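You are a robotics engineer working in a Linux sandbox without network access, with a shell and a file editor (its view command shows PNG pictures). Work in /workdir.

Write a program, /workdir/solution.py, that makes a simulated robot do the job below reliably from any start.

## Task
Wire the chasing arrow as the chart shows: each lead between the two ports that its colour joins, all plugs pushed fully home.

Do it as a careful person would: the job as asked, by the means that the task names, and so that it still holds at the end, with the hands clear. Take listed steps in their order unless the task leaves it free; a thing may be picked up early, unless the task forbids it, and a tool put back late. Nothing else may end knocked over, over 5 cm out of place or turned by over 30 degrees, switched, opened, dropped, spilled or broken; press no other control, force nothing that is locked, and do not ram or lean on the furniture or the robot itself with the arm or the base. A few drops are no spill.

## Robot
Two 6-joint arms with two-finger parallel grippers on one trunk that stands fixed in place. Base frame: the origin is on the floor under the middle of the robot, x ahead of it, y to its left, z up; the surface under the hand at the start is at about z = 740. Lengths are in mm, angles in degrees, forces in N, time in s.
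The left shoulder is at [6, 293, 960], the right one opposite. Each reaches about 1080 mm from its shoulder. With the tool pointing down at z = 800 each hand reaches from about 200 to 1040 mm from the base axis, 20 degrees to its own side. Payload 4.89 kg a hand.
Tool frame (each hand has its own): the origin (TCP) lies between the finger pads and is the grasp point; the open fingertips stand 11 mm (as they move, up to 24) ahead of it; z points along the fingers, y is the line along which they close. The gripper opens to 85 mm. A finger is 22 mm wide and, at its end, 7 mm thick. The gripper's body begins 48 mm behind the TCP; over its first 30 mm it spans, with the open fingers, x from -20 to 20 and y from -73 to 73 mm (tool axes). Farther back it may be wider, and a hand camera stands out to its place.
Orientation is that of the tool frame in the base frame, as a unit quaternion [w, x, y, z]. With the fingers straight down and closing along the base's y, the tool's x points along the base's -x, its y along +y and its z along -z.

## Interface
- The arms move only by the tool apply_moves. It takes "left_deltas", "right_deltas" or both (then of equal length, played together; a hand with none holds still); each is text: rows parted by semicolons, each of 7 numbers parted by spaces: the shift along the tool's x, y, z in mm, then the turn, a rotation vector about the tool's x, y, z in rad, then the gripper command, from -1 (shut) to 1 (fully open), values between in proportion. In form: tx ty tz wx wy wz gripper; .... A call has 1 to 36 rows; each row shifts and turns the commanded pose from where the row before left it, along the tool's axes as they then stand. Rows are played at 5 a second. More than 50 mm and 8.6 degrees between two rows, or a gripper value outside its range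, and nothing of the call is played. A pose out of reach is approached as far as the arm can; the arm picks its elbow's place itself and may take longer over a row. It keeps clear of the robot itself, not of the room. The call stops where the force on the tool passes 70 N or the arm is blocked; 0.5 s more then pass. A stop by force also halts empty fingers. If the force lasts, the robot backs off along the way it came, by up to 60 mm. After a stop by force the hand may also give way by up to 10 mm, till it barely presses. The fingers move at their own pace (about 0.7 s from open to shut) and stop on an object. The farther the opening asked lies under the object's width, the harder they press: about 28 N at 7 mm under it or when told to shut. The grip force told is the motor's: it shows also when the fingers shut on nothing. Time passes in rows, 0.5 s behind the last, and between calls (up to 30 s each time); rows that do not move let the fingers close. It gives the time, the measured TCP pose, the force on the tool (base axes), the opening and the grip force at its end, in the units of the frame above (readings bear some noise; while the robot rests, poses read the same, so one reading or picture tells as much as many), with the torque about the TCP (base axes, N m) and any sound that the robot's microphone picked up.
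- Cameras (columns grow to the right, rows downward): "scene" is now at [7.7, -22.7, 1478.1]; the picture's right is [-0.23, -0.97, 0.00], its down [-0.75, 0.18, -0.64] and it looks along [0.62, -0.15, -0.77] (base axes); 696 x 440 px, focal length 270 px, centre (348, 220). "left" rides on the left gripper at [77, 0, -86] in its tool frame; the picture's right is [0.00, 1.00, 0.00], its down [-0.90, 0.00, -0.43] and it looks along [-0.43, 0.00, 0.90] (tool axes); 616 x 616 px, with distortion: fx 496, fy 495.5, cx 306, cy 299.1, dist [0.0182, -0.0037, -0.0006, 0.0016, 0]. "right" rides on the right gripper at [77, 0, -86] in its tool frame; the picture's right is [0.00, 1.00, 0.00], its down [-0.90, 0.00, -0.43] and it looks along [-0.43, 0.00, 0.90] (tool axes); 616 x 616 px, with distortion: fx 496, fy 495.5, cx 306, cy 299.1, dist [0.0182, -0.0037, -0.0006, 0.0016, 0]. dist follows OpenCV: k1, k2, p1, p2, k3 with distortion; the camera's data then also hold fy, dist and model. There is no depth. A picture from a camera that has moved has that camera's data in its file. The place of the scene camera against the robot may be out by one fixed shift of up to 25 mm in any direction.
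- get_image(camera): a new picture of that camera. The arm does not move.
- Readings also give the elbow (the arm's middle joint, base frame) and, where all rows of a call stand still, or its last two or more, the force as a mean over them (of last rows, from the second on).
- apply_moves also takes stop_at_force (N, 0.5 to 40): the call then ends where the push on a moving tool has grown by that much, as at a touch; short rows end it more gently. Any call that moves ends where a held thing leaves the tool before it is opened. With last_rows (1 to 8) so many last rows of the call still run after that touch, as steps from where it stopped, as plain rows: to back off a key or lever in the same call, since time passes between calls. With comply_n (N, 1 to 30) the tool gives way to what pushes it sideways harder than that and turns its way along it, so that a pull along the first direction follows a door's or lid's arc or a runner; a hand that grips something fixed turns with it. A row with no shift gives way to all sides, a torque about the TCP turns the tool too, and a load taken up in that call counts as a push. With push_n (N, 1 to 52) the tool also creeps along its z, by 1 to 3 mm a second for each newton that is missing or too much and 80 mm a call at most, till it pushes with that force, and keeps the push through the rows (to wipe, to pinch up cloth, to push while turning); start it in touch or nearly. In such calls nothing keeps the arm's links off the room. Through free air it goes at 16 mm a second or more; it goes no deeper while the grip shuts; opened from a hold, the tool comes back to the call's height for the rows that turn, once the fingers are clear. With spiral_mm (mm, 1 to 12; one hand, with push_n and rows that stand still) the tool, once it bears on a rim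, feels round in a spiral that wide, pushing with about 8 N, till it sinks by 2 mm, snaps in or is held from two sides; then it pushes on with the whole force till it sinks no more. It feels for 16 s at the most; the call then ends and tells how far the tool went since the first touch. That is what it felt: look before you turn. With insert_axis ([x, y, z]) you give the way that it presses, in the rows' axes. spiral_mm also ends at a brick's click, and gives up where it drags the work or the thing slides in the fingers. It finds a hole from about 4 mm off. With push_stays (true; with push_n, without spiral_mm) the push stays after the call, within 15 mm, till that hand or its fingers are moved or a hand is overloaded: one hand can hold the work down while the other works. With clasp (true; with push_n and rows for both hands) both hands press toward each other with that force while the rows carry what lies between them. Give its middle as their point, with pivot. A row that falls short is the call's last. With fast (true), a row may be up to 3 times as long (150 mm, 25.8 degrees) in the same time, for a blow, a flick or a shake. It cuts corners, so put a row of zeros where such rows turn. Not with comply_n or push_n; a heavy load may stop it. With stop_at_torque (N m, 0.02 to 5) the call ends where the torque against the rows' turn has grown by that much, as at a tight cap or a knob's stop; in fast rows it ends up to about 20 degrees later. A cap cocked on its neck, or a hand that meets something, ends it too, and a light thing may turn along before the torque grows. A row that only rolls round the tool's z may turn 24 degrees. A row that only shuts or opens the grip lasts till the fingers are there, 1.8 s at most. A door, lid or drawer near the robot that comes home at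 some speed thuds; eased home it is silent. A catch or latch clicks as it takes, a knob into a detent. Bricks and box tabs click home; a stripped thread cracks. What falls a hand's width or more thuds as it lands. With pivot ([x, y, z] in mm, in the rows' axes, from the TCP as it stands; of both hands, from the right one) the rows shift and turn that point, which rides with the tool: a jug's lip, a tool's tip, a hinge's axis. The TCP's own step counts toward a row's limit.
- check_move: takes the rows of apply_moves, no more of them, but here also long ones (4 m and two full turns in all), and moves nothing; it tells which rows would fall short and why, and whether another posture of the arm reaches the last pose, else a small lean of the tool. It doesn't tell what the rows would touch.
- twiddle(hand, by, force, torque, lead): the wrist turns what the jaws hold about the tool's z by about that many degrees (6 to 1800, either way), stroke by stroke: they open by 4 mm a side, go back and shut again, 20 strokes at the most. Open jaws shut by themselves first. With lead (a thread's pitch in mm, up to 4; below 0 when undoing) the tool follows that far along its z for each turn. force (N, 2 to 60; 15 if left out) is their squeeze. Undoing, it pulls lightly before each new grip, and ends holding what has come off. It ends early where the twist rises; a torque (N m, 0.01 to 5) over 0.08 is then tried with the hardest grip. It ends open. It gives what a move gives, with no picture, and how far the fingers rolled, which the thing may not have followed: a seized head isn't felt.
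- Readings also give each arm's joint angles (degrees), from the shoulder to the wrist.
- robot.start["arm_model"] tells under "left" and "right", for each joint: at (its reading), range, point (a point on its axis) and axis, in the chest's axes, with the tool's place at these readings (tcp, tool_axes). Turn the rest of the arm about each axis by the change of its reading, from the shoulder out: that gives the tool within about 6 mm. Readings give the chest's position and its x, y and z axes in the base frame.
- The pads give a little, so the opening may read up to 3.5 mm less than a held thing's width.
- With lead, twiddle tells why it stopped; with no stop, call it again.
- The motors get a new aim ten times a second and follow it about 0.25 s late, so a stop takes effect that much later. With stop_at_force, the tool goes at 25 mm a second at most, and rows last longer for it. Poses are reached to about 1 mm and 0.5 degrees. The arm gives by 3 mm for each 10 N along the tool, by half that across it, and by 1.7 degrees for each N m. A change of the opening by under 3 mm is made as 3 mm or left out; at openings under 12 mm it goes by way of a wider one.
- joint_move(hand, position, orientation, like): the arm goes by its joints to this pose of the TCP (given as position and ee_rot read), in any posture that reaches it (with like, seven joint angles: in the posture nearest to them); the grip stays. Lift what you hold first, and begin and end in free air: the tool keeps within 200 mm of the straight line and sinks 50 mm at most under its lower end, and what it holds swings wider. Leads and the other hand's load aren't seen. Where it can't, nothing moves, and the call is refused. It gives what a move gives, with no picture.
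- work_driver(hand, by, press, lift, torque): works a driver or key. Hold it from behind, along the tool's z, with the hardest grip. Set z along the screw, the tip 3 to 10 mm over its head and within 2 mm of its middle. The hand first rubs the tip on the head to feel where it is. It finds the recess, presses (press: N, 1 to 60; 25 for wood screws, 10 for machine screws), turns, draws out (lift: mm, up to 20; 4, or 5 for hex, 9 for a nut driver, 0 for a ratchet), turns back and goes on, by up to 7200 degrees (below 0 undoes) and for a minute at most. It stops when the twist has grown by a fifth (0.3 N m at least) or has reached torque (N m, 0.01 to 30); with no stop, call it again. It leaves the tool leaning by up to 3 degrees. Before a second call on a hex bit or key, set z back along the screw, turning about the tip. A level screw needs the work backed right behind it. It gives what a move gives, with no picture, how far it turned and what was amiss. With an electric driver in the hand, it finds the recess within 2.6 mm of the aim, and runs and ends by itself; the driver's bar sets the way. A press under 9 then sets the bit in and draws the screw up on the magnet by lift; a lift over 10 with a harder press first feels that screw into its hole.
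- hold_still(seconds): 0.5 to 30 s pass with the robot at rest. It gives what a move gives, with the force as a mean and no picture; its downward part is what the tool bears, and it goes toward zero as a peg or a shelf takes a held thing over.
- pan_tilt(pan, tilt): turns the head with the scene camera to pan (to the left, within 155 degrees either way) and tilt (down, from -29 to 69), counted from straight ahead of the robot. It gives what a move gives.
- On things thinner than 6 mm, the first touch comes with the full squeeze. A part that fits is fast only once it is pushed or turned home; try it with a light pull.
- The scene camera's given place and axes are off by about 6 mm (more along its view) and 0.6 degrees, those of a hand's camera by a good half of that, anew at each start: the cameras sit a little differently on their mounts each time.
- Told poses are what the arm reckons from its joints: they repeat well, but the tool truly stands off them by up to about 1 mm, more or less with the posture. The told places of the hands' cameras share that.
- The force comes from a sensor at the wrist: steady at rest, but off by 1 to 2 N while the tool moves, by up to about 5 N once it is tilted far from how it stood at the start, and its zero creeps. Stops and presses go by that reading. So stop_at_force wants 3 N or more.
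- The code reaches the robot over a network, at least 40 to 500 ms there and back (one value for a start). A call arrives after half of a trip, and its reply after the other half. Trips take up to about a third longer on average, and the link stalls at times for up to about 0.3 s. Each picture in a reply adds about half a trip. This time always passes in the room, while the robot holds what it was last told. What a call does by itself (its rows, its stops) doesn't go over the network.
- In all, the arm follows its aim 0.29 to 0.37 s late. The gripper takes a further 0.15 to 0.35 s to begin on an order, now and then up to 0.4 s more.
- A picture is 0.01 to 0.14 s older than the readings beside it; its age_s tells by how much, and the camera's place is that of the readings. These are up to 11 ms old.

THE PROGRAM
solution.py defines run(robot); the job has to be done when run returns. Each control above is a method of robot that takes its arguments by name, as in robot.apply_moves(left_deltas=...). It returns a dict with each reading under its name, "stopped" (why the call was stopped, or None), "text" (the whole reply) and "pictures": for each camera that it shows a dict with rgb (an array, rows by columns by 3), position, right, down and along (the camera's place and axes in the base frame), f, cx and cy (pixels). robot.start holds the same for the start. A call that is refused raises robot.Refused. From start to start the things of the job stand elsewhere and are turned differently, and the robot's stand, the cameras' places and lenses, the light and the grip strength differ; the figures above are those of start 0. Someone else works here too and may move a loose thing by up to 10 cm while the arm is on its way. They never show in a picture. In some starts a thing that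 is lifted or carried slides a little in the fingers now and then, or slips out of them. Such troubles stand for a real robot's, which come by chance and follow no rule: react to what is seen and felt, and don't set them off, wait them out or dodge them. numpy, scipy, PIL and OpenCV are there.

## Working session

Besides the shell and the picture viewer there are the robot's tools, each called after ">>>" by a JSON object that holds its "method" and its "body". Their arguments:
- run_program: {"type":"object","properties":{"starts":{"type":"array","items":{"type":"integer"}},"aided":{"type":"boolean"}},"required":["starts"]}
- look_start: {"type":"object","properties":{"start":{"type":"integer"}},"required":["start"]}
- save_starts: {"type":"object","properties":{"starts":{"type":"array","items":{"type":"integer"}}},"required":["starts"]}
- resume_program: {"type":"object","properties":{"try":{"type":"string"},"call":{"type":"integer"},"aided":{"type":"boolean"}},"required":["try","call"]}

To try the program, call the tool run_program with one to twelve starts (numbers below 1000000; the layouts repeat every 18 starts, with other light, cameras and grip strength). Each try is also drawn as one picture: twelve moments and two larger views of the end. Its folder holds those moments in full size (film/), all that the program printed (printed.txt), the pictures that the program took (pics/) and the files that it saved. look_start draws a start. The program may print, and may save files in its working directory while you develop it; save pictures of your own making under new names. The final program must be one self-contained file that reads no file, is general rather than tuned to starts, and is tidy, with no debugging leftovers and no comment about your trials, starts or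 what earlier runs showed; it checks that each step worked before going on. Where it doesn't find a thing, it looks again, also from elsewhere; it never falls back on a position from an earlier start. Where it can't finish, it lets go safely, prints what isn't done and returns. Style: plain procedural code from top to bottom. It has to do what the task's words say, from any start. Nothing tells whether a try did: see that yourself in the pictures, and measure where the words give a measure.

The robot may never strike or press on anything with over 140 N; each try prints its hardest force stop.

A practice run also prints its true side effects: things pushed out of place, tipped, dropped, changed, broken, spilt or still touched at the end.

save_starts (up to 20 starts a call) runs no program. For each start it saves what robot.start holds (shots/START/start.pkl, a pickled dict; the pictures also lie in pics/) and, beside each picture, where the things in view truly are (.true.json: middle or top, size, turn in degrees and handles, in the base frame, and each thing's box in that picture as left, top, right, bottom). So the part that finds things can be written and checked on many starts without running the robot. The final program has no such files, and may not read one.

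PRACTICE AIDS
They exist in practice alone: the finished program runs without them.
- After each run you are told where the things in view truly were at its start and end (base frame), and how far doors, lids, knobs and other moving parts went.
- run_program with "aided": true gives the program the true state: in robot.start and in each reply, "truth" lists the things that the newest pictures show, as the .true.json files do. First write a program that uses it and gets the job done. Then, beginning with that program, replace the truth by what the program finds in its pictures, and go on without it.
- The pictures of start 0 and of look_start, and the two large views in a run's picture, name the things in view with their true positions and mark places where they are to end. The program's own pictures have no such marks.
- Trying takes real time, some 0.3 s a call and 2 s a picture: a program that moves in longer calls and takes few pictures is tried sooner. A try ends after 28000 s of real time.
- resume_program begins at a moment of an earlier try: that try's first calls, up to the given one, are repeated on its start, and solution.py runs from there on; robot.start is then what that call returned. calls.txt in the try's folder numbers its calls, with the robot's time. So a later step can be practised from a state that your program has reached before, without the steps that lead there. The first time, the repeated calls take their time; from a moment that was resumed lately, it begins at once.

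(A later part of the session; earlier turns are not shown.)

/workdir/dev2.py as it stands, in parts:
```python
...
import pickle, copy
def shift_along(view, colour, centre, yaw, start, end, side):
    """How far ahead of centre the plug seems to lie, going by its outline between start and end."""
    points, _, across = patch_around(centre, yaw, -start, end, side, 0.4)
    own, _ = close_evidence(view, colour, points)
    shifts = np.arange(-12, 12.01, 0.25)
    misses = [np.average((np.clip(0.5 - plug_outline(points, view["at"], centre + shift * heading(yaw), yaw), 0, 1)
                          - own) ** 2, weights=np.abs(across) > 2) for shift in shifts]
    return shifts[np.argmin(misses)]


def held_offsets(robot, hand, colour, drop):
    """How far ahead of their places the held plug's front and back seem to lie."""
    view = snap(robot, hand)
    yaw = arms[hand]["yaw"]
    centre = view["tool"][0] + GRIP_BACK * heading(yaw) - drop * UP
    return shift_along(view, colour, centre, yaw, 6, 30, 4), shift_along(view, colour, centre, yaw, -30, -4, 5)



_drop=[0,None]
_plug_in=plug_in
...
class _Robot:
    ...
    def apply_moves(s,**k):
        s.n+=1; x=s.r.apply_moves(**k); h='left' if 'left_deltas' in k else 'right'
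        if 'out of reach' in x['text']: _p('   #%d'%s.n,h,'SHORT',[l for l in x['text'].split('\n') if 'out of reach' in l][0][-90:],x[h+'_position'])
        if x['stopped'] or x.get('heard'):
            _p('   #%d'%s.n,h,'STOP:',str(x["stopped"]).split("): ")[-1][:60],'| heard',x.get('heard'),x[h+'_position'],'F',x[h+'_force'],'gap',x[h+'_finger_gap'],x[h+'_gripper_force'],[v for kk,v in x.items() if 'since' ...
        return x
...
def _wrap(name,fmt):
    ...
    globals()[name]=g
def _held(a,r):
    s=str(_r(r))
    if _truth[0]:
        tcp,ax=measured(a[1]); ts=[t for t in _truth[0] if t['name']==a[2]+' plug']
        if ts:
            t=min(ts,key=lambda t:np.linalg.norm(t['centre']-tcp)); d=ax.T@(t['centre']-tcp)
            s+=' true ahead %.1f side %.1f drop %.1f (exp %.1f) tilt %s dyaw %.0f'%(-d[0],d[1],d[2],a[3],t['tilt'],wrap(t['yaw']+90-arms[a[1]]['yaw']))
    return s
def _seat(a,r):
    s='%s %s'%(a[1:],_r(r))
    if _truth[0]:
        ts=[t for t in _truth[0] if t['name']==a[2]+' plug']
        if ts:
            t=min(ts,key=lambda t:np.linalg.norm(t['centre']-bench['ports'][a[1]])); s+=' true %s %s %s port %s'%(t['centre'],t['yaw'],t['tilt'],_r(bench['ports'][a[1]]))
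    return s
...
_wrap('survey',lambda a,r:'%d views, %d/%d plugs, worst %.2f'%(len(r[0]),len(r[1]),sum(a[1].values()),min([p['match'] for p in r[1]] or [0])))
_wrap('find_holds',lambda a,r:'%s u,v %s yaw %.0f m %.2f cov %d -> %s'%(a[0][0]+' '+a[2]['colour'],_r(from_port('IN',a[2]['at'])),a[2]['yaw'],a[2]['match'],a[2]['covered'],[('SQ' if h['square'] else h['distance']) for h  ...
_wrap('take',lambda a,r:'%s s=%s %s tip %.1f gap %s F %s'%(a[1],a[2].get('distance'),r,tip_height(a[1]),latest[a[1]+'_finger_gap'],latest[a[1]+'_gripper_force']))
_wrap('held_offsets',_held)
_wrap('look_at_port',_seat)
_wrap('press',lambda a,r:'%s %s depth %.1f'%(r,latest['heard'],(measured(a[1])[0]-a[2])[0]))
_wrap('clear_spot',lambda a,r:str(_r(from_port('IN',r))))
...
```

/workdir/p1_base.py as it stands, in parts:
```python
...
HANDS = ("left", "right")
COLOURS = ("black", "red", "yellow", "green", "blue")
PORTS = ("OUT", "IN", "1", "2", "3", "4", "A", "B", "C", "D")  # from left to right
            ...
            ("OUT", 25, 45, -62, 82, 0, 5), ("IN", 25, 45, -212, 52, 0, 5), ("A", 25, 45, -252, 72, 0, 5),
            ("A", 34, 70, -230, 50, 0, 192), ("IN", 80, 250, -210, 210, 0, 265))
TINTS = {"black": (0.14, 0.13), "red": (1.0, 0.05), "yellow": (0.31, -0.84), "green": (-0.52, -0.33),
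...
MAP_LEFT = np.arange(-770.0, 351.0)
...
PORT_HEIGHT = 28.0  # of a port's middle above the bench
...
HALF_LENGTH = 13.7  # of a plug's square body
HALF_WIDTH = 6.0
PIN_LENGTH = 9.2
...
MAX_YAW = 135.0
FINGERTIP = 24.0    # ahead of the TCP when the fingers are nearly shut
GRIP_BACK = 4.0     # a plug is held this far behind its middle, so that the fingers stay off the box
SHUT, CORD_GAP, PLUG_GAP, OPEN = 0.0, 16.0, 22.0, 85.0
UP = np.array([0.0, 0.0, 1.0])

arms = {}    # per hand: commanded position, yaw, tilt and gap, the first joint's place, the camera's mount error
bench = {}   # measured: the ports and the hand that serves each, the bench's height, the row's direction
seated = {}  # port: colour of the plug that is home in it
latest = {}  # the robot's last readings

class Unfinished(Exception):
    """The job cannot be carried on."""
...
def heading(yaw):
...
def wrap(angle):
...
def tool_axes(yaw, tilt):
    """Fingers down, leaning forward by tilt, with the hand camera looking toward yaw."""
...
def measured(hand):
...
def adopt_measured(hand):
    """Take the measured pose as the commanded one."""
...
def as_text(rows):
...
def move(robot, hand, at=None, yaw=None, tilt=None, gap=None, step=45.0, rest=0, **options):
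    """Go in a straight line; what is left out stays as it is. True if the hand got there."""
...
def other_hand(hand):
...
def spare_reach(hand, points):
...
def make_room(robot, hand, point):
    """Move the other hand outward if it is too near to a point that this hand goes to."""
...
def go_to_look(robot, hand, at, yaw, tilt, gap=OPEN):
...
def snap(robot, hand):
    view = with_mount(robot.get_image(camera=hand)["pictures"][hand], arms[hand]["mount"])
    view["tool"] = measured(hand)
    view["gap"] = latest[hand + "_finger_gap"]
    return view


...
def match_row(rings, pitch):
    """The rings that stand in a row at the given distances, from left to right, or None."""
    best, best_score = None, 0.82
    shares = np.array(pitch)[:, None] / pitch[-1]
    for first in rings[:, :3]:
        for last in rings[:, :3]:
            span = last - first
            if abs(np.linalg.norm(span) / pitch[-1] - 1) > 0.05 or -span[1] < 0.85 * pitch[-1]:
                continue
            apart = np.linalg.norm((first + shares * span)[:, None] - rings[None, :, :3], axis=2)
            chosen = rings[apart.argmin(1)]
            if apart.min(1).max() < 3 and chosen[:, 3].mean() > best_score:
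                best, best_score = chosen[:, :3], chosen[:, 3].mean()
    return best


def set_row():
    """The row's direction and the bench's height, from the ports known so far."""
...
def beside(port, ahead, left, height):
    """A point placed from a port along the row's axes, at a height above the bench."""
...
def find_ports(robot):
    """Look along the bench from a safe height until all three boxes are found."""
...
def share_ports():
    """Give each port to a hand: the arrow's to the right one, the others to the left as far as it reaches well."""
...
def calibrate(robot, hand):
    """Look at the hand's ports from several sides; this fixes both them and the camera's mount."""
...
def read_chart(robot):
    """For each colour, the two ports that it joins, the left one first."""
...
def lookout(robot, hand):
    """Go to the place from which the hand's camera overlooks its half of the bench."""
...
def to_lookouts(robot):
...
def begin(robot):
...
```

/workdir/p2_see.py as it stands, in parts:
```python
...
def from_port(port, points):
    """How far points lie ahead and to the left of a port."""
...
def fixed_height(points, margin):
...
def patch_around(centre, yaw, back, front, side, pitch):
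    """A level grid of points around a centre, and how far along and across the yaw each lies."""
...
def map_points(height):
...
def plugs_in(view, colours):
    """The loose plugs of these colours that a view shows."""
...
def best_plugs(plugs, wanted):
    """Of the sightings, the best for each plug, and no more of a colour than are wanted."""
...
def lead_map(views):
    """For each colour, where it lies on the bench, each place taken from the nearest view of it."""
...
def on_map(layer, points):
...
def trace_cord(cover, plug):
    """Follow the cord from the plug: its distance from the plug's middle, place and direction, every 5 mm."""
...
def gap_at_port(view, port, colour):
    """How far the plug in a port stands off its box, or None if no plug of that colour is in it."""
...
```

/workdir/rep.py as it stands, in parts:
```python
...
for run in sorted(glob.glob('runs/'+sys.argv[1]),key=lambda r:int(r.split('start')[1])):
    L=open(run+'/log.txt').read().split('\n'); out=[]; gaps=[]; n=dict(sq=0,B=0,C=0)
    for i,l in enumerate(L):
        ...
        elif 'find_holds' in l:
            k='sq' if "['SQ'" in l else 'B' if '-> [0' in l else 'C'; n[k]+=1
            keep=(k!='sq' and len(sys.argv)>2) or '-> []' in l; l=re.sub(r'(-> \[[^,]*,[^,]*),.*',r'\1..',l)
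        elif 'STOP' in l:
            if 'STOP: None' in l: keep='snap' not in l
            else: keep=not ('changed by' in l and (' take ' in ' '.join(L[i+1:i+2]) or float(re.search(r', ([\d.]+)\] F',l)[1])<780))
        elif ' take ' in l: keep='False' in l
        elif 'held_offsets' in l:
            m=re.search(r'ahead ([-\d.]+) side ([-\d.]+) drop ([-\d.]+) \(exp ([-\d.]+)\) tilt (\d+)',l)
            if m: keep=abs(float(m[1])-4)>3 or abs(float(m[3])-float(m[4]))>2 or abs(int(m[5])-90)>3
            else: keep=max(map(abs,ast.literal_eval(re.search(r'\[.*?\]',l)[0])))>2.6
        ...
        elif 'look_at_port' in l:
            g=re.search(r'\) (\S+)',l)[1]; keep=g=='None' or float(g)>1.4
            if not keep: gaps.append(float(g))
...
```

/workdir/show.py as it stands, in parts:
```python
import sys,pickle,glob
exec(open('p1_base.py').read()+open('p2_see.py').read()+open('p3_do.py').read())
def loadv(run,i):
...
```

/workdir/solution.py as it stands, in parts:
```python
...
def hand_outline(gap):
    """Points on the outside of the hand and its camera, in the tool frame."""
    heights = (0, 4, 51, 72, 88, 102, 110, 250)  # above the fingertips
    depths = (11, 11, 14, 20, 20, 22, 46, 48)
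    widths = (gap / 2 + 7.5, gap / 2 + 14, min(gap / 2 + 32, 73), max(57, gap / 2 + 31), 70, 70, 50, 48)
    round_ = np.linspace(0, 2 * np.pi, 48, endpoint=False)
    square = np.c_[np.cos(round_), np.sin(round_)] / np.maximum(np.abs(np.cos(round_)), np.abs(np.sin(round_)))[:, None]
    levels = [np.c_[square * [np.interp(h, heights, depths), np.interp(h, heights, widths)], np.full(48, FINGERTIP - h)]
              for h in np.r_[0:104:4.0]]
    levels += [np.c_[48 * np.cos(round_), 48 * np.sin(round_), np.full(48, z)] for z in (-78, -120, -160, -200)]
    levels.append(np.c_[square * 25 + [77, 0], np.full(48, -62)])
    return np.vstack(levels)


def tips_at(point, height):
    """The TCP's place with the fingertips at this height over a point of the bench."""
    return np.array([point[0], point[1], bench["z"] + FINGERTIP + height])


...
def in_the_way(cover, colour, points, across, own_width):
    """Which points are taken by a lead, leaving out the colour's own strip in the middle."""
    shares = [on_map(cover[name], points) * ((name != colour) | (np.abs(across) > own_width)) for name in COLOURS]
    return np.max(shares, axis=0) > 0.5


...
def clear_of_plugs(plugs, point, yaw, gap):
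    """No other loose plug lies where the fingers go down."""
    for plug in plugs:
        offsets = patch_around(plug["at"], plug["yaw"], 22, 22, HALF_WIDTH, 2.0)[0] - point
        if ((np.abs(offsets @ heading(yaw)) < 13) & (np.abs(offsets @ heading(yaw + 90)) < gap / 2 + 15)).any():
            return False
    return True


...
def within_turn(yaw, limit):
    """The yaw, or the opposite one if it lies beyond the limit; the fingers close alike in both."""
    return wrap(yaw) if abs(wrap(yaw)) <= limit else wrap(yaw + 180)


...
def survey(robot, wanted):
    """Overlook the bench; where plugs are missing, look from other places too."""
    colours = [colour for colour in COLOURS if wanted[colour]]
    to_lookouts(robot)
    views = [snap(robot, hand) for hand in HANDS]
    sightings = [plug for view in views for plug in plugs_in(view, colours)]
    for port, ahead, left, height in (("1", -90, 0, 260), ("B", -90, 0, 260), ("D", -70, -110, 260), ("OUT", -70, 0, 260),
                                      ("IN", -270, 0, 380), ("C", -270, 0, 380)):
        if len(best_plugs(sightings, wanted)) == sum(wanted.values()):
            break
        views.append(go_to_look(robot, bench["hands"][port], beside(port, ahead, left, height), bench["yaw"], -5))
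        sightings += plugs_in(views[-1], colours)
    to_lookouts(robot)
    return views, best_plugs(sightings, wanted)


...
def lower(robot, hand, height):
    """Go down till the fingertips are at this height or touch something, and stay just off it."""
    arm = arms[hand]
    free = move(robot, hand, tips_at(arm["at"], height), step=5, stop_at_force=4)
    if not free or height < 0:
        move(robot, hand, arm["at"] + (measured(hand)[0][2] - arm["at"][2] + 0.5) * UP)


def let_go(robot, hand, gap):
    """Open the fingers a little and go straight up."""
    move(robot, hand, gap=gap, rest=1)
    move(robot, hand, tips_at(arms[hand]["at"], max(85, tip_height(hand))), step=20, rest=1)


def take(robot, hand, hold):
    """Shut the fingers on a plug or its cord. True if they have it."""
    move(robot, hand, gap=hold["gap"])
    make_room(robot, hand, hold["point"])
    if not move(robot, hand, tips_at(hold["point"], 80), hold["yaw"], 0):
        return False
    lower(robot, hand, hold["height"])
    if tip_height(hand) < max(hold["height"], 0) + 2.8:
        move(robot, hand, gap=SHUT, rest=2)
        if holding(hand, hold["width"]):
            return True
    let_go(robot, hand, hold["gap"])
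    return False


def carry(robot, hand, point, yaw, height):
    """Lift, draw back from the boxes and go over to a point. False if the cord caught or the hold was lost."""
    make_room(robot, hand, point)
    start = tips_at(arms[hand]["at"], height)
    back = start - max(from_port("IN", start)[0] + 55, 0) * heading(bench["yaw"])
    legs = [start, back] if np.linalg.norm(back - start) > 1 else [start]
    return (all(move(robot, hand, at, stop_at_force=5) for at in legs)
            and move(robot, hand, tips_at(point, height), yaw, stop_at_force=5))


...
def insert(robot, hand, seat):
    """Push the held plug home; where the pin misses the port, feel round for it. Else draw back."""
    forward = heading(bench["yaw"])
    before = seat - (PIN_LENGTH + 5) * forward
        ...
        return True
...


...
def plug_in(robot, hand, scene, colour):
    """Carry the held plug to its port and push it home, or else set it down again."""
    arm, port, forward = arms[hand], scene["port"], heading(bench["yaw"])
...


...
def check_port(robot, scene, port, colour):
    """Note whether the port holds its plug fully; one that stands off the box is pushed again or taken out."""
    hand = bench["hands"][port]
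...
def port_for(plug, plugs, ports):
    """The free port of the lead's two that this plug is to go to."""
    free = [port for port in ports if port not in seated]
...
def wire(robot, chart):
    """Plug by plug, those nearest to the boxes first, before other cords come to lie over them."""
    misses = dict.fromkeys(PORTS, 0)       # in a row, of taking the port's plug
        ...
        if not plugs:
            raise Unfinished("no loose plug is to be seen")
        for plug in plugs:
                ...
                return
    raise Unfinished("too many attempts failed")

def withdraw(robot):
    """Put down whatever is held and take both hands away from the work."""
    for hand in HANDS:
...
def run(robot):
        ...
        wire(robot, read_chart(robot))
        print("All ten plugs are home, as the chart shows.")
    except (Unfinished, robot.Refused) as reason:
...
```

View /workdir/v/a.png

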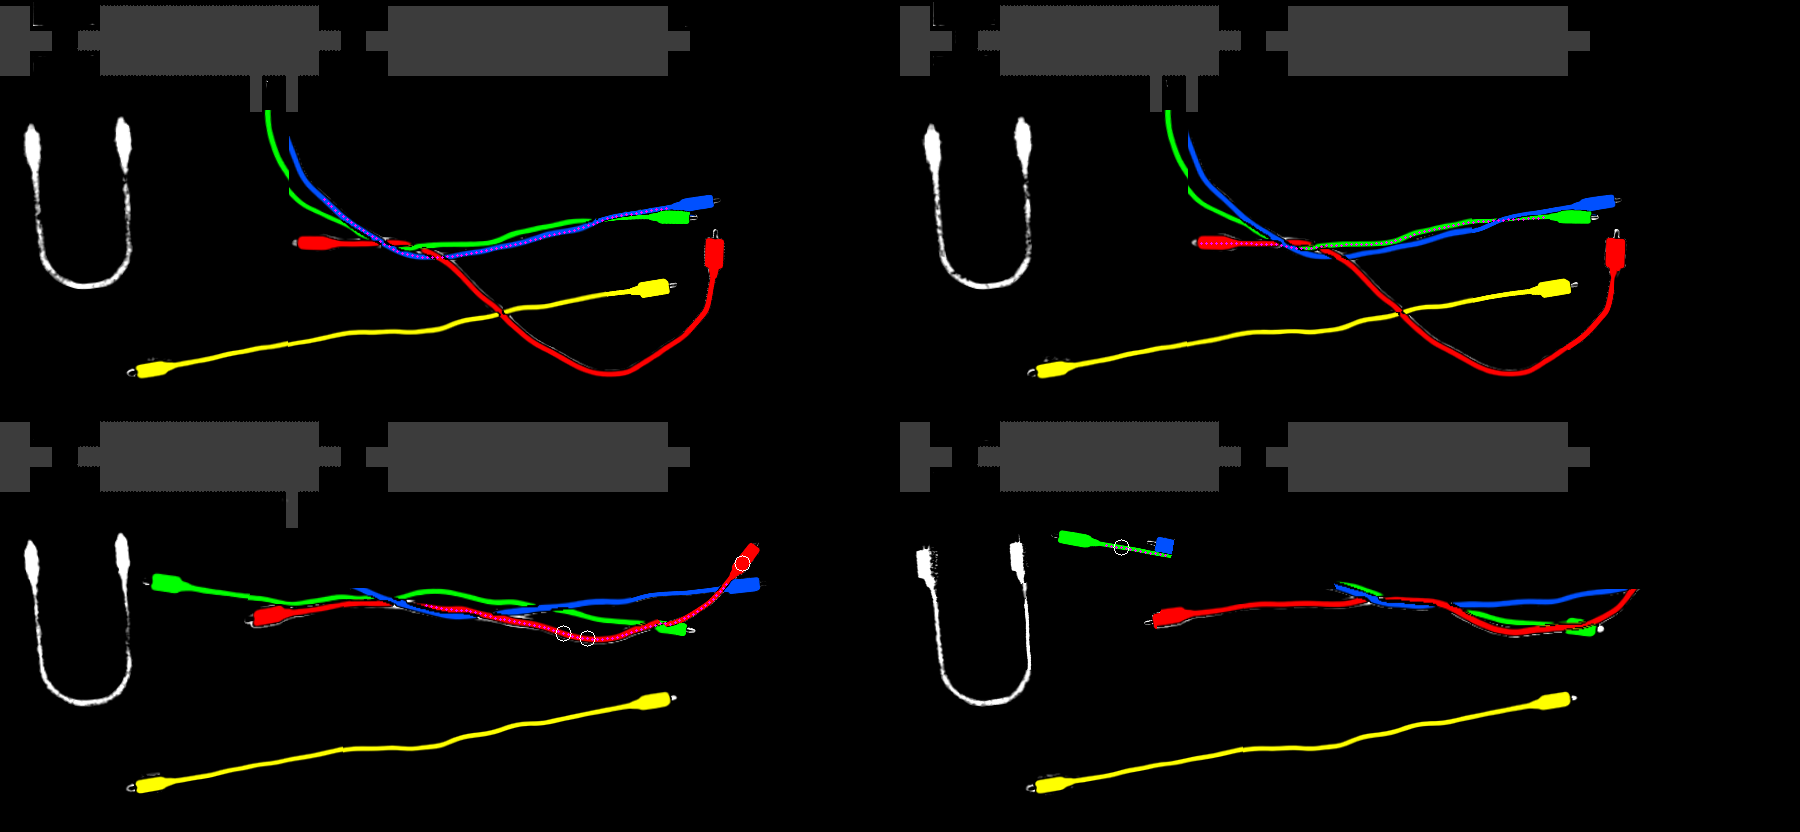

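```bash
cd /workdir && cp p3_do.py v/p3_old2.py && python3 - <<'EOF'
p1=open('p1_base.py').read(); p2=open('p2_see.py').read(); d=open('dev2.py').read()
def sub(s,a,b):
    assert s.count(a)==1,(s.count(a),a); return s.replace(a,b)
p1=sub(p1,'("A", 34, 70, -230, 50, 0, 192)','("A", 27, 70, -230, 50, 0, 192)')
p1=sub(p1,'''GRIP_BACK = 4.0     # a plug is held this far behind its middle, so that the fingers stay off the box
SHUT, CORD_GAP, PLUG_GAP, OPEN = 0.0, 16.0, 22.0, 85.0
''','''GRIP_BACK = 6.0     # a plug is held this far behind its middle, so that the fingers stay off the box
LEAN = 6.0          # and with the hand leaning back this far, so that it stays off the sign's tubes
SHUT, CORD_GAP, PLUG_GAP, OPEN = 0.0, 16.0, 22.0, 85.0
ON_PLUG, ON_CORD, ON_ANYTHING = (10.5, 13.5), (1.9, 4.9), (1.9, 20.0)  # the openings that show a hold
''')
p1=sub(p1,'''seated = {}  # port: colour of the plug that is home in it
''','''seated = {}  # for each port whose plug is home: the gap that was seen between plug and box
''')
i=d.index('def shift_along'); j=d.index('def held_offsets'); k=d.index('_drop=[0')
p2+='\n\n'+d[i:j].rstrip()+'\n'
d=d[:i]+d[d.index('_n=[0]'):]
open('p1_base.py','w').write(p1); open('p2_see.py','w').write(p2); open('dev2.py','w').write(d)
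EOF
cat > p3_do.py <<'EOF'


# ---------------------------------------------------------------- choosing a hold

def hand_outline(gap):
    """Points on the outside of the hand and its camera, in the tool frame."""
    heights = (0, 4, 51, 72, 88, 102, 110, 250)  # above the fingertips
    depths = (11, 11, 14, 20, 20, 22, 46, 48)
    widths = (gap / 2 + 7.5, gap / 2 + 14, min(gap / 2 + 32, 73), max(57, gap / 2 + 31), 70, 70, 50, 48)
    angles = np.linspace(0, 2 * np.pi, 48, endpoint=False)
    circle = np.c_[np.cos(angles), np.sin(angles)]
    square = circle / np.abs(circle).max(1, keepdims=True)
    levels = [np.c_[square * [np.interp(h, heights, depths), np.interp(h, heights, widths)], np.full(48, FINGERTIP - h)]
              for h in np.r_[0:104:4.0]]
    levels += [np.c_[48 * circle, np.full(48, z)] for z in (-78, -120, -160, -200)]
    levels.append(np.c_[square * 25 + [77, 0], np.full(48, -62)])
    return np.vstack(levels)


def tips_at(point, height):
    """The TCP's place with the fingertips at this height over a point of the bench."""
    return np.array([point[0], point[1], bench["z"] + FINGERTIP + height])


def hand_fits(at, yaw, tilt, gap):
    points = at + hand_outline(gap) @ tool_axes(yaw, tilt).T
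    height = fixed_height(points, 2.5)
    return ((height == 0) | (points[:, 2] - bench["z"] > height + 2.5)).all()


def in_the_way(cover, colour, points, across, own_width):
    """Which points are taken by a lead, leaving out the colour's own strip in the middle."""
    shares = [on_map(cover[name], points) * ((name != colour) | (np.abs(across) > own_width)) for name in COLOURS]
    return np.max(shares, axis=0) > 0.5


def clear_of_cords(scene, point, yaw, gap, own_width):
    points, _, across = patch_around(point, yaw, 14, 14, gap / 2 + 9, 1.0)
    return in_the_way(scene["cover"], scene["colour"], points, across, own_width).sum() < 6


def clear_of_plugs(scene, point, yaw, gap):
    """No other loose plug lies where the fingers go down."""
    for plug in scene["others"]:
        offsets = patch_around(plug["at"], plug["yaw"], 22, 22, HALF_WIDTH, 2.0)[0] - point
        if ((np.abs(offsets @ heading(yaw)) < 13) & (np.abs(offsets @ heading(yaw + 90)) < gap / 2 + 15)).any():
            return False
    return True


def on_a_plug(scene, point):
    return any(abs((point - plug["at"]) @ heading(plug["yaw"])) < HALF_LENGTH + 5
               and abs((point - plug["at"]) @ heading(plug["yaw"] + 90)) < HALF_WIDTH + 3 for plug in scene["others"])


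def within_turn(yaw, limit):
    """The yaw, or the opposite one if it lies beyond the limit; the fingers close alike in both."""
    return wrap(yaw) if abs(wrap(yaw)) <= limit else wrap(yaw + 180)


def new_hold(point, yaw, height, gap, widths, tilt=0.0, distance=0):
    """Where and how the fingers go down; distance is that from the plug, along its cord."""
    return {"point": point, "yaw": yaw, "tilt": tilt, "height": height, "gap": gap, "widths": widths, "distance": distance}


def plug_holds(scene, plug, cord):
    """Holds on the plug itself. Only the leaning one is good for pushing it in."""
    holds, yaw = [], within_turn(plug["yaw"], MAX_YAW)
    for ahead in () if plug["covered"] else (-GRIP_BACK, 6, 15):
        point = plug["at"] + ahead * heading(plug["yaw"])
        if clear_of_plugs(scene, point, yaw, PLUG_GAP):
            free = all(clear_of_cords(scene, centre, yaw, PLUG_GAP, 10) for centre in (point, plug["at"]))
            tilted = scene["wary"] and any(on_a_plug(scene, place) for distance, place, _ in cord if distance < 80)
            if ahead < 0 and free and not tilted and abs(plug["yaw"]) <= MAX_YAW:
                holds.append(new_hold(point, yaw, 2.2, PLUG_GAP, ON_PLUG, tilt=LEAN))
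            holds.append(new_hold(point, yaw, 1.2 if free else 5.5, PLUG_GAP, ON_PLUG))  # or above the cords beside it
    return holds


def cord_holds(scene, cord):
    """Pinches on the cord, where nothing else lies beside it."""
    holds, last = [], 20
    for distance, point, direction in cord:
        yaw = within_turn(direction, 100)
        if (distance >= last + 25 and on_map(scene["cover"][scene["colour"]], point[None])[0] > 0.4
                and clear_of_cords(scene, point, yaw, CORD_GAP, 7) and clear_of_plugs(scene, point, yaw, CORD_GAP)
                and hand_fits(tips_at(point, 0), yaw, 0, CORD_GAP)):
            holds.append(new_hold(point, yaw, -1.5, CORD_GAP, ON_CORD, distance=distance))
            last = distance
    return holds


def find_holds(hand, scene, plug):
    """The ways to take a plug, the best first; the last ones take along whatever lies beside its cord."""
    cord = trace_cord(scene["cover"], plug)
    pinches = cord_holds(scene, cord)
    holds = plug_holds(scene, plug, cord) + [hold for hold in pinches if hold["distance"] <= 120]
    pin = plug["at"] + (HALF_LENGTH + 13) * heading(plug["yaw"])
    if clear_of_plugs(scene, pin, plug["yaw"], 0):
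        holds.append(new_hold(pin, within_turn(plug["yaw"], MAX_YAW), 1.2, CORD_GAP, ON_CORD))
    holds += [hold for hold in pinches if hold["distance"] > 120][:3]
    holds += [new_hold(point, within_turn(direction, 100), -1.5, 34.0, ON_ANYTHING, distance=distance)
              for distance, point, direction in cord if distance in (60, 100, 140, 180)]
    return [hold for hold in holds if spare_reach(hand, hold["point"]) > 0
            and hand_fits(tips_at(hold["point"], hold["height"]), hold["yaw"], hold["tilt"], hold["gap"])]


def clear_spot(hand, scene, plug):
    """A place near the plug where it can lie with room around it and without straining its cord."""
    points = map_points(HALF_WIDTH)[::2, ::2]
    across = (points - plug["at"]) @ heading(plug["yaw"] + 90)
    room = 2 * ndimage.distance_transform_edt(~in_the_way(scene["cover"], scene["colour"], points, across, 25))
    behind = ndimage.shift(room, 20 * heading(plug["yaw"] - bench["yaw"])[:2], order=0, mode="nearest")
    score = np.minimum(room, 42) + 0.5 * np.minimum(behind, 16) - 0.12 * np.linalg.norm(points - plug["at"], axis=2)
    for other in scene["others"]:
        score -= 0.4 * np.maximum(45 - np.linalg.norm(points - 50 * heading(plug["yaw"]) - other["at"], axis=2), 0)
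    for place in scene["tried"][-4:]:
        score -= np.maximum(45 - np.linalg.norm(points - place, axis=2), 0)
    if scene["mate"] in seated:
        mate = bench["ports"][scene["mate"]]
        slack = max(np.linalg.norm(bench["ports"][scene["port"]] - mate), np.linalg.norm(plug["at"] - mate))
        score -= 0.4 * np.maximum(np.linalg.norm(points - mate, axis=2) - slack, 0)
    ahead, left = from_port("IN", points)
    score[(ahead > -80) | (ahead < -340) | (left < MAP_LEFT[0] + 130) | (left > MAP_LEFT[-1] - 70)] = -np.inf
    score[np.minimum(spare_reach(hand, points), spare_reach(bench["hands"][scene["port"]], points)) < 35] = -np.inf
    return points[np.unravel_index(score.argmax(), score.shape)]


# ---------------------------------------------------------------- handling

def holding(hand, widths):
    return widths[0] < latest[hand + "_finger_gap"] < widths[1]


def tip_height(hand):
    return measured(hand)[0][2] - FINGERTIP - bench["z"]


def lower(robot, hand, height):
    """Go down till the fingertips are at this height or touch something, and stay just off it."""
    arm = arms[hand]
    free = move(robot, hand, tips_at(arm["at"], height), step=5, stop_at_force=4)
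    if not free or height < 0:
        move(robot, hand, arm["at"] + (measured(hand)[0][2] - arm["at"][2] + 0.5) * UP)


def let_go(robot, hand, gap):
    """Open the fingers a little and go straight up."""
    move(robot, hand, gap=gap, rest=1)
    move(robot, hand, tips_at(arms[hand]["at"], max(85, tip_height(hand))), step=20, rest=1)


def take(robot, hand, hold):
    """Shut the fingers on a plug or its cord. True if they have it."""
    move(robot, hand, gap=hold["gap"])
    make_room(robot, hand, hold["point"])
    if not move(robot, hand, tips_at(hold["point"], 80), hold["yaw"], hold["tilt"]):
        return False
    lower(robot, hand, hold["height"])
    if tip_height(hand) < max(hold["height"], 0) + 2.8:
        move(robot, hand, gap=SHUT, rest=2)
        if holding(hand, hold["widths"]):
            return True
    let_go(robot, hand, hold["gap"])
    return False


def carry(robot, hand, point, yaw, height):
    """Lift, draw back from the boxes and go over to a point. False if the cord caught or the hold was lost."""
    make_room(robot, hand, point)
    start = tips_at(arms[hand]["at"], height)
    back = start - max(from_port("IN", start)[0] + 55, 0) * heading(bench["yaw"])
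    legs = [start, back] if np.linalg.norm(back - start) > 1 else [start]
    return (all(move(robot, hand, at, stop_at_force=5) for at in legs)
            and move(robot, hand, tips_at(point, height), yaw, stop_at_force=5))


def set_down(robot, hand, height, gap):
    if holding(hand, ON_ANYTHING):
        lower(robot, hand, height)
    let_go(robot, hand, gap)


def draw_clear(robot, hand, scene, plug, hold):
    """Bring a plug that cannot be taken for pushing in to a free place, turned so that it can."""
    arm = arms[hand]
    turn = -np.sign(plug["yaw"]) * 70 * (abs(plug["yaw"]) > MAX_YAW and hold["distance"] <= 70)
    if hold["distance"] and plug["covered"]:
        away = heading(arm["yaw"]) * np.sign((hold["point"] - plug["at"]) @ heading(arm["yaw"]))
        if hand_fits(arm["at"] + 40 * away, arm["yaw"], 0, CORD_GAP):
            move(robot, hand, tips_at(arm["at"] + 40 * away, 8), stop_at_force=5)
    spot = clear_spot(hand, scene, plug)
    if hold["distance"] > 70:
        shift = (spot - plug["at"]) * (0.5 + hold["distance"] / 100)
        target = hold["point"] + shift * min(1, 130 / max(np.linalg.norm(shift), 1))
    else:
        target = spot + Rotation.from_euler("z", turn, degrees=True).apply(hold["point"] - plug["at"])
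    target = target - max(from_port("IN", target)[0] + 65, 0) * heading(bench["yaw"])
    carry(robot, hand, target, arm["yaw"] + turn, 40)
    set_down(robot, hand, max(hold["height"], 0) + 1, hold["gap"])


def put_aside(robot, hand, scene):
    """Lay the held plug down where it can be taken anew, pointing away from the lead's other end."""
    if holding(hand, ON_PLUG):
        yaw = bench["yaw"] + (60 if PORTS.index(scene["port"]) < PORTS.index(scene["mate"]) else -60)
        carry(robot, hand, clear_spot(hand, scene, {"at": arms[hand]["at"], "yaw": yaw}), yaw, 45)
    set_down(robot, hand, 3, PLUG_GAP)


def sits_well(robot, hand, colour, drop):
    """Whether the held plug's front and back are seen where they belong, so that it is level and has not slid."""
    view, yaw = snap(robot, hand), arms[hand]["yaw"]
    centre = view["tool"][0] + GRIP_BACK * heading(yaw) - drop * UP
    front, back = shift_along(view, colour, centre, yaw, 6, 30, 4), shift_along(view, colour, centre, yaw, -30, -4, 5)
    return max(abs(front), abs(back)) < 4 and abs(front - back) < 3


def press(robot, hand, seat):
    """Push straight on, harder step by step, till the plug snaps in with the TCP at about seat and goes no farther."""
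    arm, forward = arms[hand], heading(bench["yaw"])
    latest["heard"], unloaded = None, latest[hand + "_force"] @ forward
    for beyond in (-5, 3, 4.5, 6, 7.5, 9, 10.5):
        advance = (seat - arm["at"]) @ forward + beyond
        if advance > 0:
            free = move(robot, hand, arm["at"] + advance * forward, step=1, rest=1, stop_at_force=13 if beyond < 0 else 26)
            if not free or unloaded - latest[hand + "_force"] @ forward > (19 if latest["heard"] else 26):
                break
    home = "snap" in str(latest["heard"]) or (measured(hand)[0] - seat) @ forward > -0.8
    move(robot, hand, measured(hand)[0] + 0.4 * forward)
    return home and holding(hand, ON_PLUG)


def insert(robot, hand, seat):
    """Push the held plug home; where the pin misses the port, feel round for it. Else draw back."""
    forward = heading(bench["yaw"])
    before = seat - (PIN_LENGTH + 5) * forward
    if press(robot, hand, seat):
        return True
    if move(robot, hand, before, step=3) and holding(hand, ON_PLUG):
        latest.update(robot.apply_moves(**{hand + "_deltas": as_text([[0.0] * 6 + [-1.0]] * 3)}, push_n=10, spiral_mm=6,
                                        insert_axis=(arms[hand]["axes"].T @ forward).tolist()))
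        adopt_measured(hand)
        if press(robot, hand, seat):
            return True
        move(robot, hand, before, step=3)
    return False


def plug_in(robot, hand, scene):
    """Carry the held plug to its port and push it home, or else set it down again. True if it went in."""
    arm, port, forward = arms[hand], scene["port"], heading(bench["yaw"])
    drop = tip_height(hand) + FINGERTIP - HALF_WIDTH  # of the plug's middle below the TCP
    seat = bench["ports"][port] - (HALF_LENGTH + GRIP_BACK) * forward + drop * UP
    before = seat - (PIN_LENGTH + 5) * forward
    if (carry(robot, hand, beside(port, -55, 0, 0), bench["yaw"], 45) and holding(hand, ON_PLUG)
            and (not scene["wary"] or sits_well(robot, hand, scene["colour"], drop))
            and move(robot, hand, [before[0], before[1], arm["at"][2]], stop_at_force=5)
            and move(robot, hand, before, stop_at_force=5, rest=1) and insert(robot, hand, seat)):
        let_go(robot, hand, PLUG_GAP)
        return True
    put_aside(robot, hand, scene)
    return False


def look_at_port(robot, port, colour):
    at = tips_at(beside(port, -HALF_LENGTH - GRIP_BACK, 0, 0), 85)
    return gap_at_port(go_to_look(robot, bench["hands"][port], at, bench["yaw"], LEAN, PLUG_GAP), port, colour)


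def check_port(robot, scene):
    """Note whether the port holds its plug fully; one that stands off the box is pushed again or taken out."""
    port = scene["port"]
    hand, limit = bench["hands"][port], seated.pop(port, 0.7) + 0.6
    for pushes_left in (2, 1, 0):
        gap = look_at_port(robot, port, scene["colour"])
        if gap is not None and gap < limit:
            seated[port] = gap
        if gap is None or gap < limit or not pushes_left:
            return
        if take(robot, hand, new_hold(beside(port, -gap - HALF_LENGTH - GRIP_BACK, 0, 0), bench["yaw"],
                                      PORT_HEIGHT - HALF_WIDTH + 2, PLUG_GAP, ON_PLUG, tilt=LEAN)):
            if insert(robot, hand, arms[hand]["at"] + gap * heading(bench["yaw"])):
                let_go(robot, hand, PLUG_GAP)
            else:
                put_aside(robot, hand, scene)
        limit = 2.0


# ---------------------------------------------------------------- the job

def survey(robot, wanted):
    """Overlook the bench; where plugs are missing, look from other places too."""
    colours = [colour for colour in COLOURS if wanted[colour]]
    to_lookouts(robot)
    views = [snap(robot, hand) for hand in HANDS]
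    sightings = [plug for view in views for plug in plugs_in(view, colours)]
    for port, ahead, left, height in (("1", -90, 0, 260), ("B", -90, 0, 260), ("D", -70, -110, 260), ("OUT", -70, 0, 260),
                                      ("IN", -270, 0, 380), ("C", -270, 0, 380)):
        if len(best_plugs(sightings, wanted)) == sum(wanted.values()):
            break
        views.append(go_to_look(robot, bench["hands"][port], beside(port, ahead, left, height), bench["yaw"], -5))
        sightings += plugs_in(views[-1], colours)
    to_lookouts(robot)
    return views, best_plugs(sightings, wanted)


def look_closely(robot, hand, plug):
    """A picture from over the plug, or as near as the boxes allow, and the plug as it shows there (or None)."""
    at, yaw = tips_at(plug["at"] - GRIP_BACK * heading(plug["yaw"]), 85), within_turn(plug["yaw"], MAX_YAW)
    while not hand_fits(at - 5 * UP, yaw, 0, OPEN):
        at = at - 10 * heading(bench["yaw"])
    view = go_to_look(robot, hand, at, yaw, 0)
    seen = [other for other in plugs_in(view, [plug["colour"]]) if np.linalg.norm(other["at"] - plug["at"]) < 20]
    return view, max(seen, key=lambda other: other["match"], default=None)


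def port_for(plug, plugs, ports):
    """The free port of the lead's two that this plug is to go to."""
    free = [port for port in ports if port not in seated]
    mates = [other for other in plugs if other is not plug and other["colour"] == plug["colour"]]
    if len(free) == 2 and mates:
        return free[0] if plug["at"][1] > mates[0]["at"][1] else free[1]
    return min(free, key=lambda port: np.linalg.norm(bench["ports"][port] - plug["at"]))


def handle_plug(robot, scene, views, plug):
    """One attempt at a plug: bring it into its port, or else to a place from which it can be."""
    hand = bench["hands"][scene["port"]]
    if spare_reach(hand, plug["at"]) < min(8, spare_reach(other_hand(hand), plug["at"])):
        hand = other_hand(hand)
    view, plug = look_closely(robot, hand, plug)
    scene.update(cover=lead_map(views + [view]), wary=len(scene["tried"]) % 4 < 3)
    holds = find_holds(hand, scene, plug) if plug else []
    hold = holds[scene["misses"] // 2 % len(holds)] if holds else None
    if not hold or not take(robot, hand, hold):
        scene["misses"] += 1
        return
    scene["misses"] = 0
    scene["tried"].append(plug["at"])
    if hold["tilt"] != LEAN or hand != bench["hands"][scene["port"]]:
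        draw_clear(robot, hand, scene, plug, hold)
    elif plug_in(robot, hand, scene):
        check_port(robot, scene)


def wire(robot, chart):
    """Plug by plug, those nearest to the boxes first, before other cords come to lie over them."""
    # For each port: its lead, the failed grasps in a row, the places its plug was taken from, and what lies around.
    scenes = {port: {"port": port, "mate": mate, "colour": colour, "misses": 0, "tried": []}
              for colour, ports in chart.items() for port, mate in (ports, ports[::-1])}
    empty_looks = 0
    for _ in range(90):
        wanted = {colour: sum(port not in seated for port in ports) for colour, ports in chart.items()}
        views, plugs = survey(robot, wanted)
        for plug in plugs:
            plug["scene"] = scenes[port_for(plug, plugs, chart[plug["colour"]])]
        if plugs:
            plug = max(plugs, key=lambda plug: from_port("IN", plug["at"])[0] - 60 * (plug["scene"]["misses"] // 2)
                       - 1000 * (plug["colour"] == "black"))
            plug["scene"]["others"] = [other for other in plugs if other is not plug]
            handle_plug(robot, plug["scene"], views, plug)
        if not plugs or len(seated) == len(PORTS):
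            cover = lead_map(views)
            for port in PORTS:
                check_port(robot, dict(scenes[port], cover=cover, others=[]))
        if len(seated) == len(PORTS):
            return
        empty_looks += not plugs
        if empty_looks == 3:
            raise Unfinished("no loose plug is to be seen")
    raise Unfinished("too many attempts failed")


def withdraw(robot):
    """Put down whatever is held and take both hands away from the work."""
    for hand in HANDS:
        adopt_measured(hand)
        if arms[hand]["gap"] == SHUT:
            set_down(robot, hand, 3, PLUG_GAP)
    if "hands" in bench:
        to_lookouts(robot)


def run(robot):
    begin(robot)
    try:
        find_ports(robot)
        share_ports()
        calibrate(robot, "right")
        lookout(robot, "right")
        calibrate(robot, "left")
        set_row()
        wire(robot, read_chart(robot))
        print("All ten plugs are home, as the chart shows.")
    except (Unfinished, robot.Refused) as reason:
        print(f"Stopped: {reason}. Not wired:", ", ".join(port for port in PORTS if port not in seated))
    withdraw(robot)
EOF
python3 - <<'EOF'
d=open('/workdir/dev2.py').read()
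i=d.index('def _held'); j=d.index('def _seat')
d=d[:i]+'''_sh=[]
_shift_along=shift_along
def shift_along(*a):
    r=_shift_along(*a); _sh.append(float(r)); return r
def _held(a,r):
    s=str(_sh[-2:])+' '+str(r)
    if _truth[0]:
        tcp,ax=measured(a[1]); ts=[t for t in _truth[0] if t['name']==a[2]+' plug']
        if ts:
            t=min(ts,key=lambda t:np.linalg.norm(t['centre']-tcp)); d=t['centre']-tcp
            s+=' true ahead %.1f side %.1f drop %.1f (exp %.1f) tilt %s dyaw %.0f'%(d[0],d[1],-d[2],a[3],t['tilt'],wrap(t['yaw']+90-arms[a[1]]['yaw']))
    return s
def _hn(h): return 'SQ' if h['tilt'] else ('R%d'%h['distance'] if h['widths']==ON_ANYTHING else h['distance'] if h['distance'] else 'pin' if h['widths']==ON_CORD else 'B')
'''+d[j:]
d=d.replace("_wrap('held_offsets',_held)","_wrap('sits_well',_held)")
d=d.replace("[('SQ' if h['square'] else h['distance']) for h in r]","[_hn(h) for h in r]").replace("a[2].get('distance')","_hn(a[2])")
d=d.replace("'%s %s depth %.1f'%(r,latest['heard'],(measured(a[1])[0]-a[2])[0])","'%s %s depth %.1f F %s'%(r,latest['heard'],(measured(a[1])[0]-a[2])[0],_F[-6:-1])")
d=d.replace("        if 'out of reach'","        _F.append(round(-x[h+'_force'][0]))\n        if 'out of reach'").replace("_n=[0];","_F=[]; _n=[0];")
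d=d.replace("h='left' if 'left_deltas' in k else 'right'\n","h='left' if 'left_deltas' in k else 'right'\n")
open('/workdir/dev2.py','w').write(d)
r=open('/workdir/rep.py').read()
r=r.replace("""k='sq' if "['SQ'" in l else 'B' if '-> [0' in l else 'C'; n[k]+=1
            keep=(k!='sq' and len(sys.argv)>2) or '-> []' in l;""","""keep='-> []' in l;""")
r=r.replace("n=dict(sq=0,B=0,C=0)","n={}")
r=r.replace("elif ' take ' in l: keep='False' in l","elif ' take ' in l:\n            k=re.sub(r'\\d+','C',re.search(r's=(\\S+)',l)[1]); n[k]=n.get(k,0)+1; keep='False' in l or k in('pin','RC')")
r=r.replace("'held_offsets' in l","'sits_well' in l").replace("keep=abs(float(m[1])-4)>3 or","keep='False' in l or abs(float(m[1])-6)>3 or").replace("abs(int(m[5])-90)>3","abs(int(m[5])-90)>5")
r=r.replace("else: keep=not ('changed by' in l and (","else: keep=not ('changed by' in l and ('heard snap' in l or ").replace("float(g)>1.4","float(g)>0.9")
open('/workdir/rep.py','w').write(r)
EOF
cat p1_base.py p2_see.py p3_do.py dev2.py > solution.py; python3 -m pyflakes solution.py 2>&1 | head; sed -n 1,12p dev2.py
```

```text
python3.13: No module named pyflakes
# ================= development logging
import pickle, copy
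_F=[]; _n=[0]; _truth=[None]
def _r(x):
    if isinstance(x,np.ndarray): return np.round(x,1).tolist()
    if isinstance(x,(float,np.floating)): return round(float(x),2)
    if isinstance(x,dict): return {k:_r(v) for k,v in x.items()} if 'rgb' not in x and 'red' not in x else '.'
    if isinstance(x,(list,tuple)): return [_r(v) for v in x]
    return x
_log=open('log.txt','w')
```

```bash
cd /workdir && python3 - <<'EOF'
p=open('p3_do.py').read()
def sub(s,a,b):
    assert s.count(a)==1,(s.count(a),a); return s.replace(a,b)
p=sub(p,'''or else set it down again. True if it went in."""''','''or else set it down again."""''')
p=sub(p,'''        let_go(robot, hand, PLUG_GAP)
        return True
    put_aside(robot, hand, scene)
    return False
''','''        let_go(robot, hand, PLUG_GAP)
    else:
        put_aside(robot, hand, scene)
''')
p=sub(p,'''    elif plug_in(robot, hand, scene):
        check_port''','''    else:
        plug_in(robot, hand, scene)
        check_port''')
open('p3_do.py','w').write(p)
EOF
cat p1_base.py p2_see.py p3_do.py dev2.py > solution.py; python3 -c "import ast;ast.parse(open('solution.py').read())"
```

```text
(no output)
```

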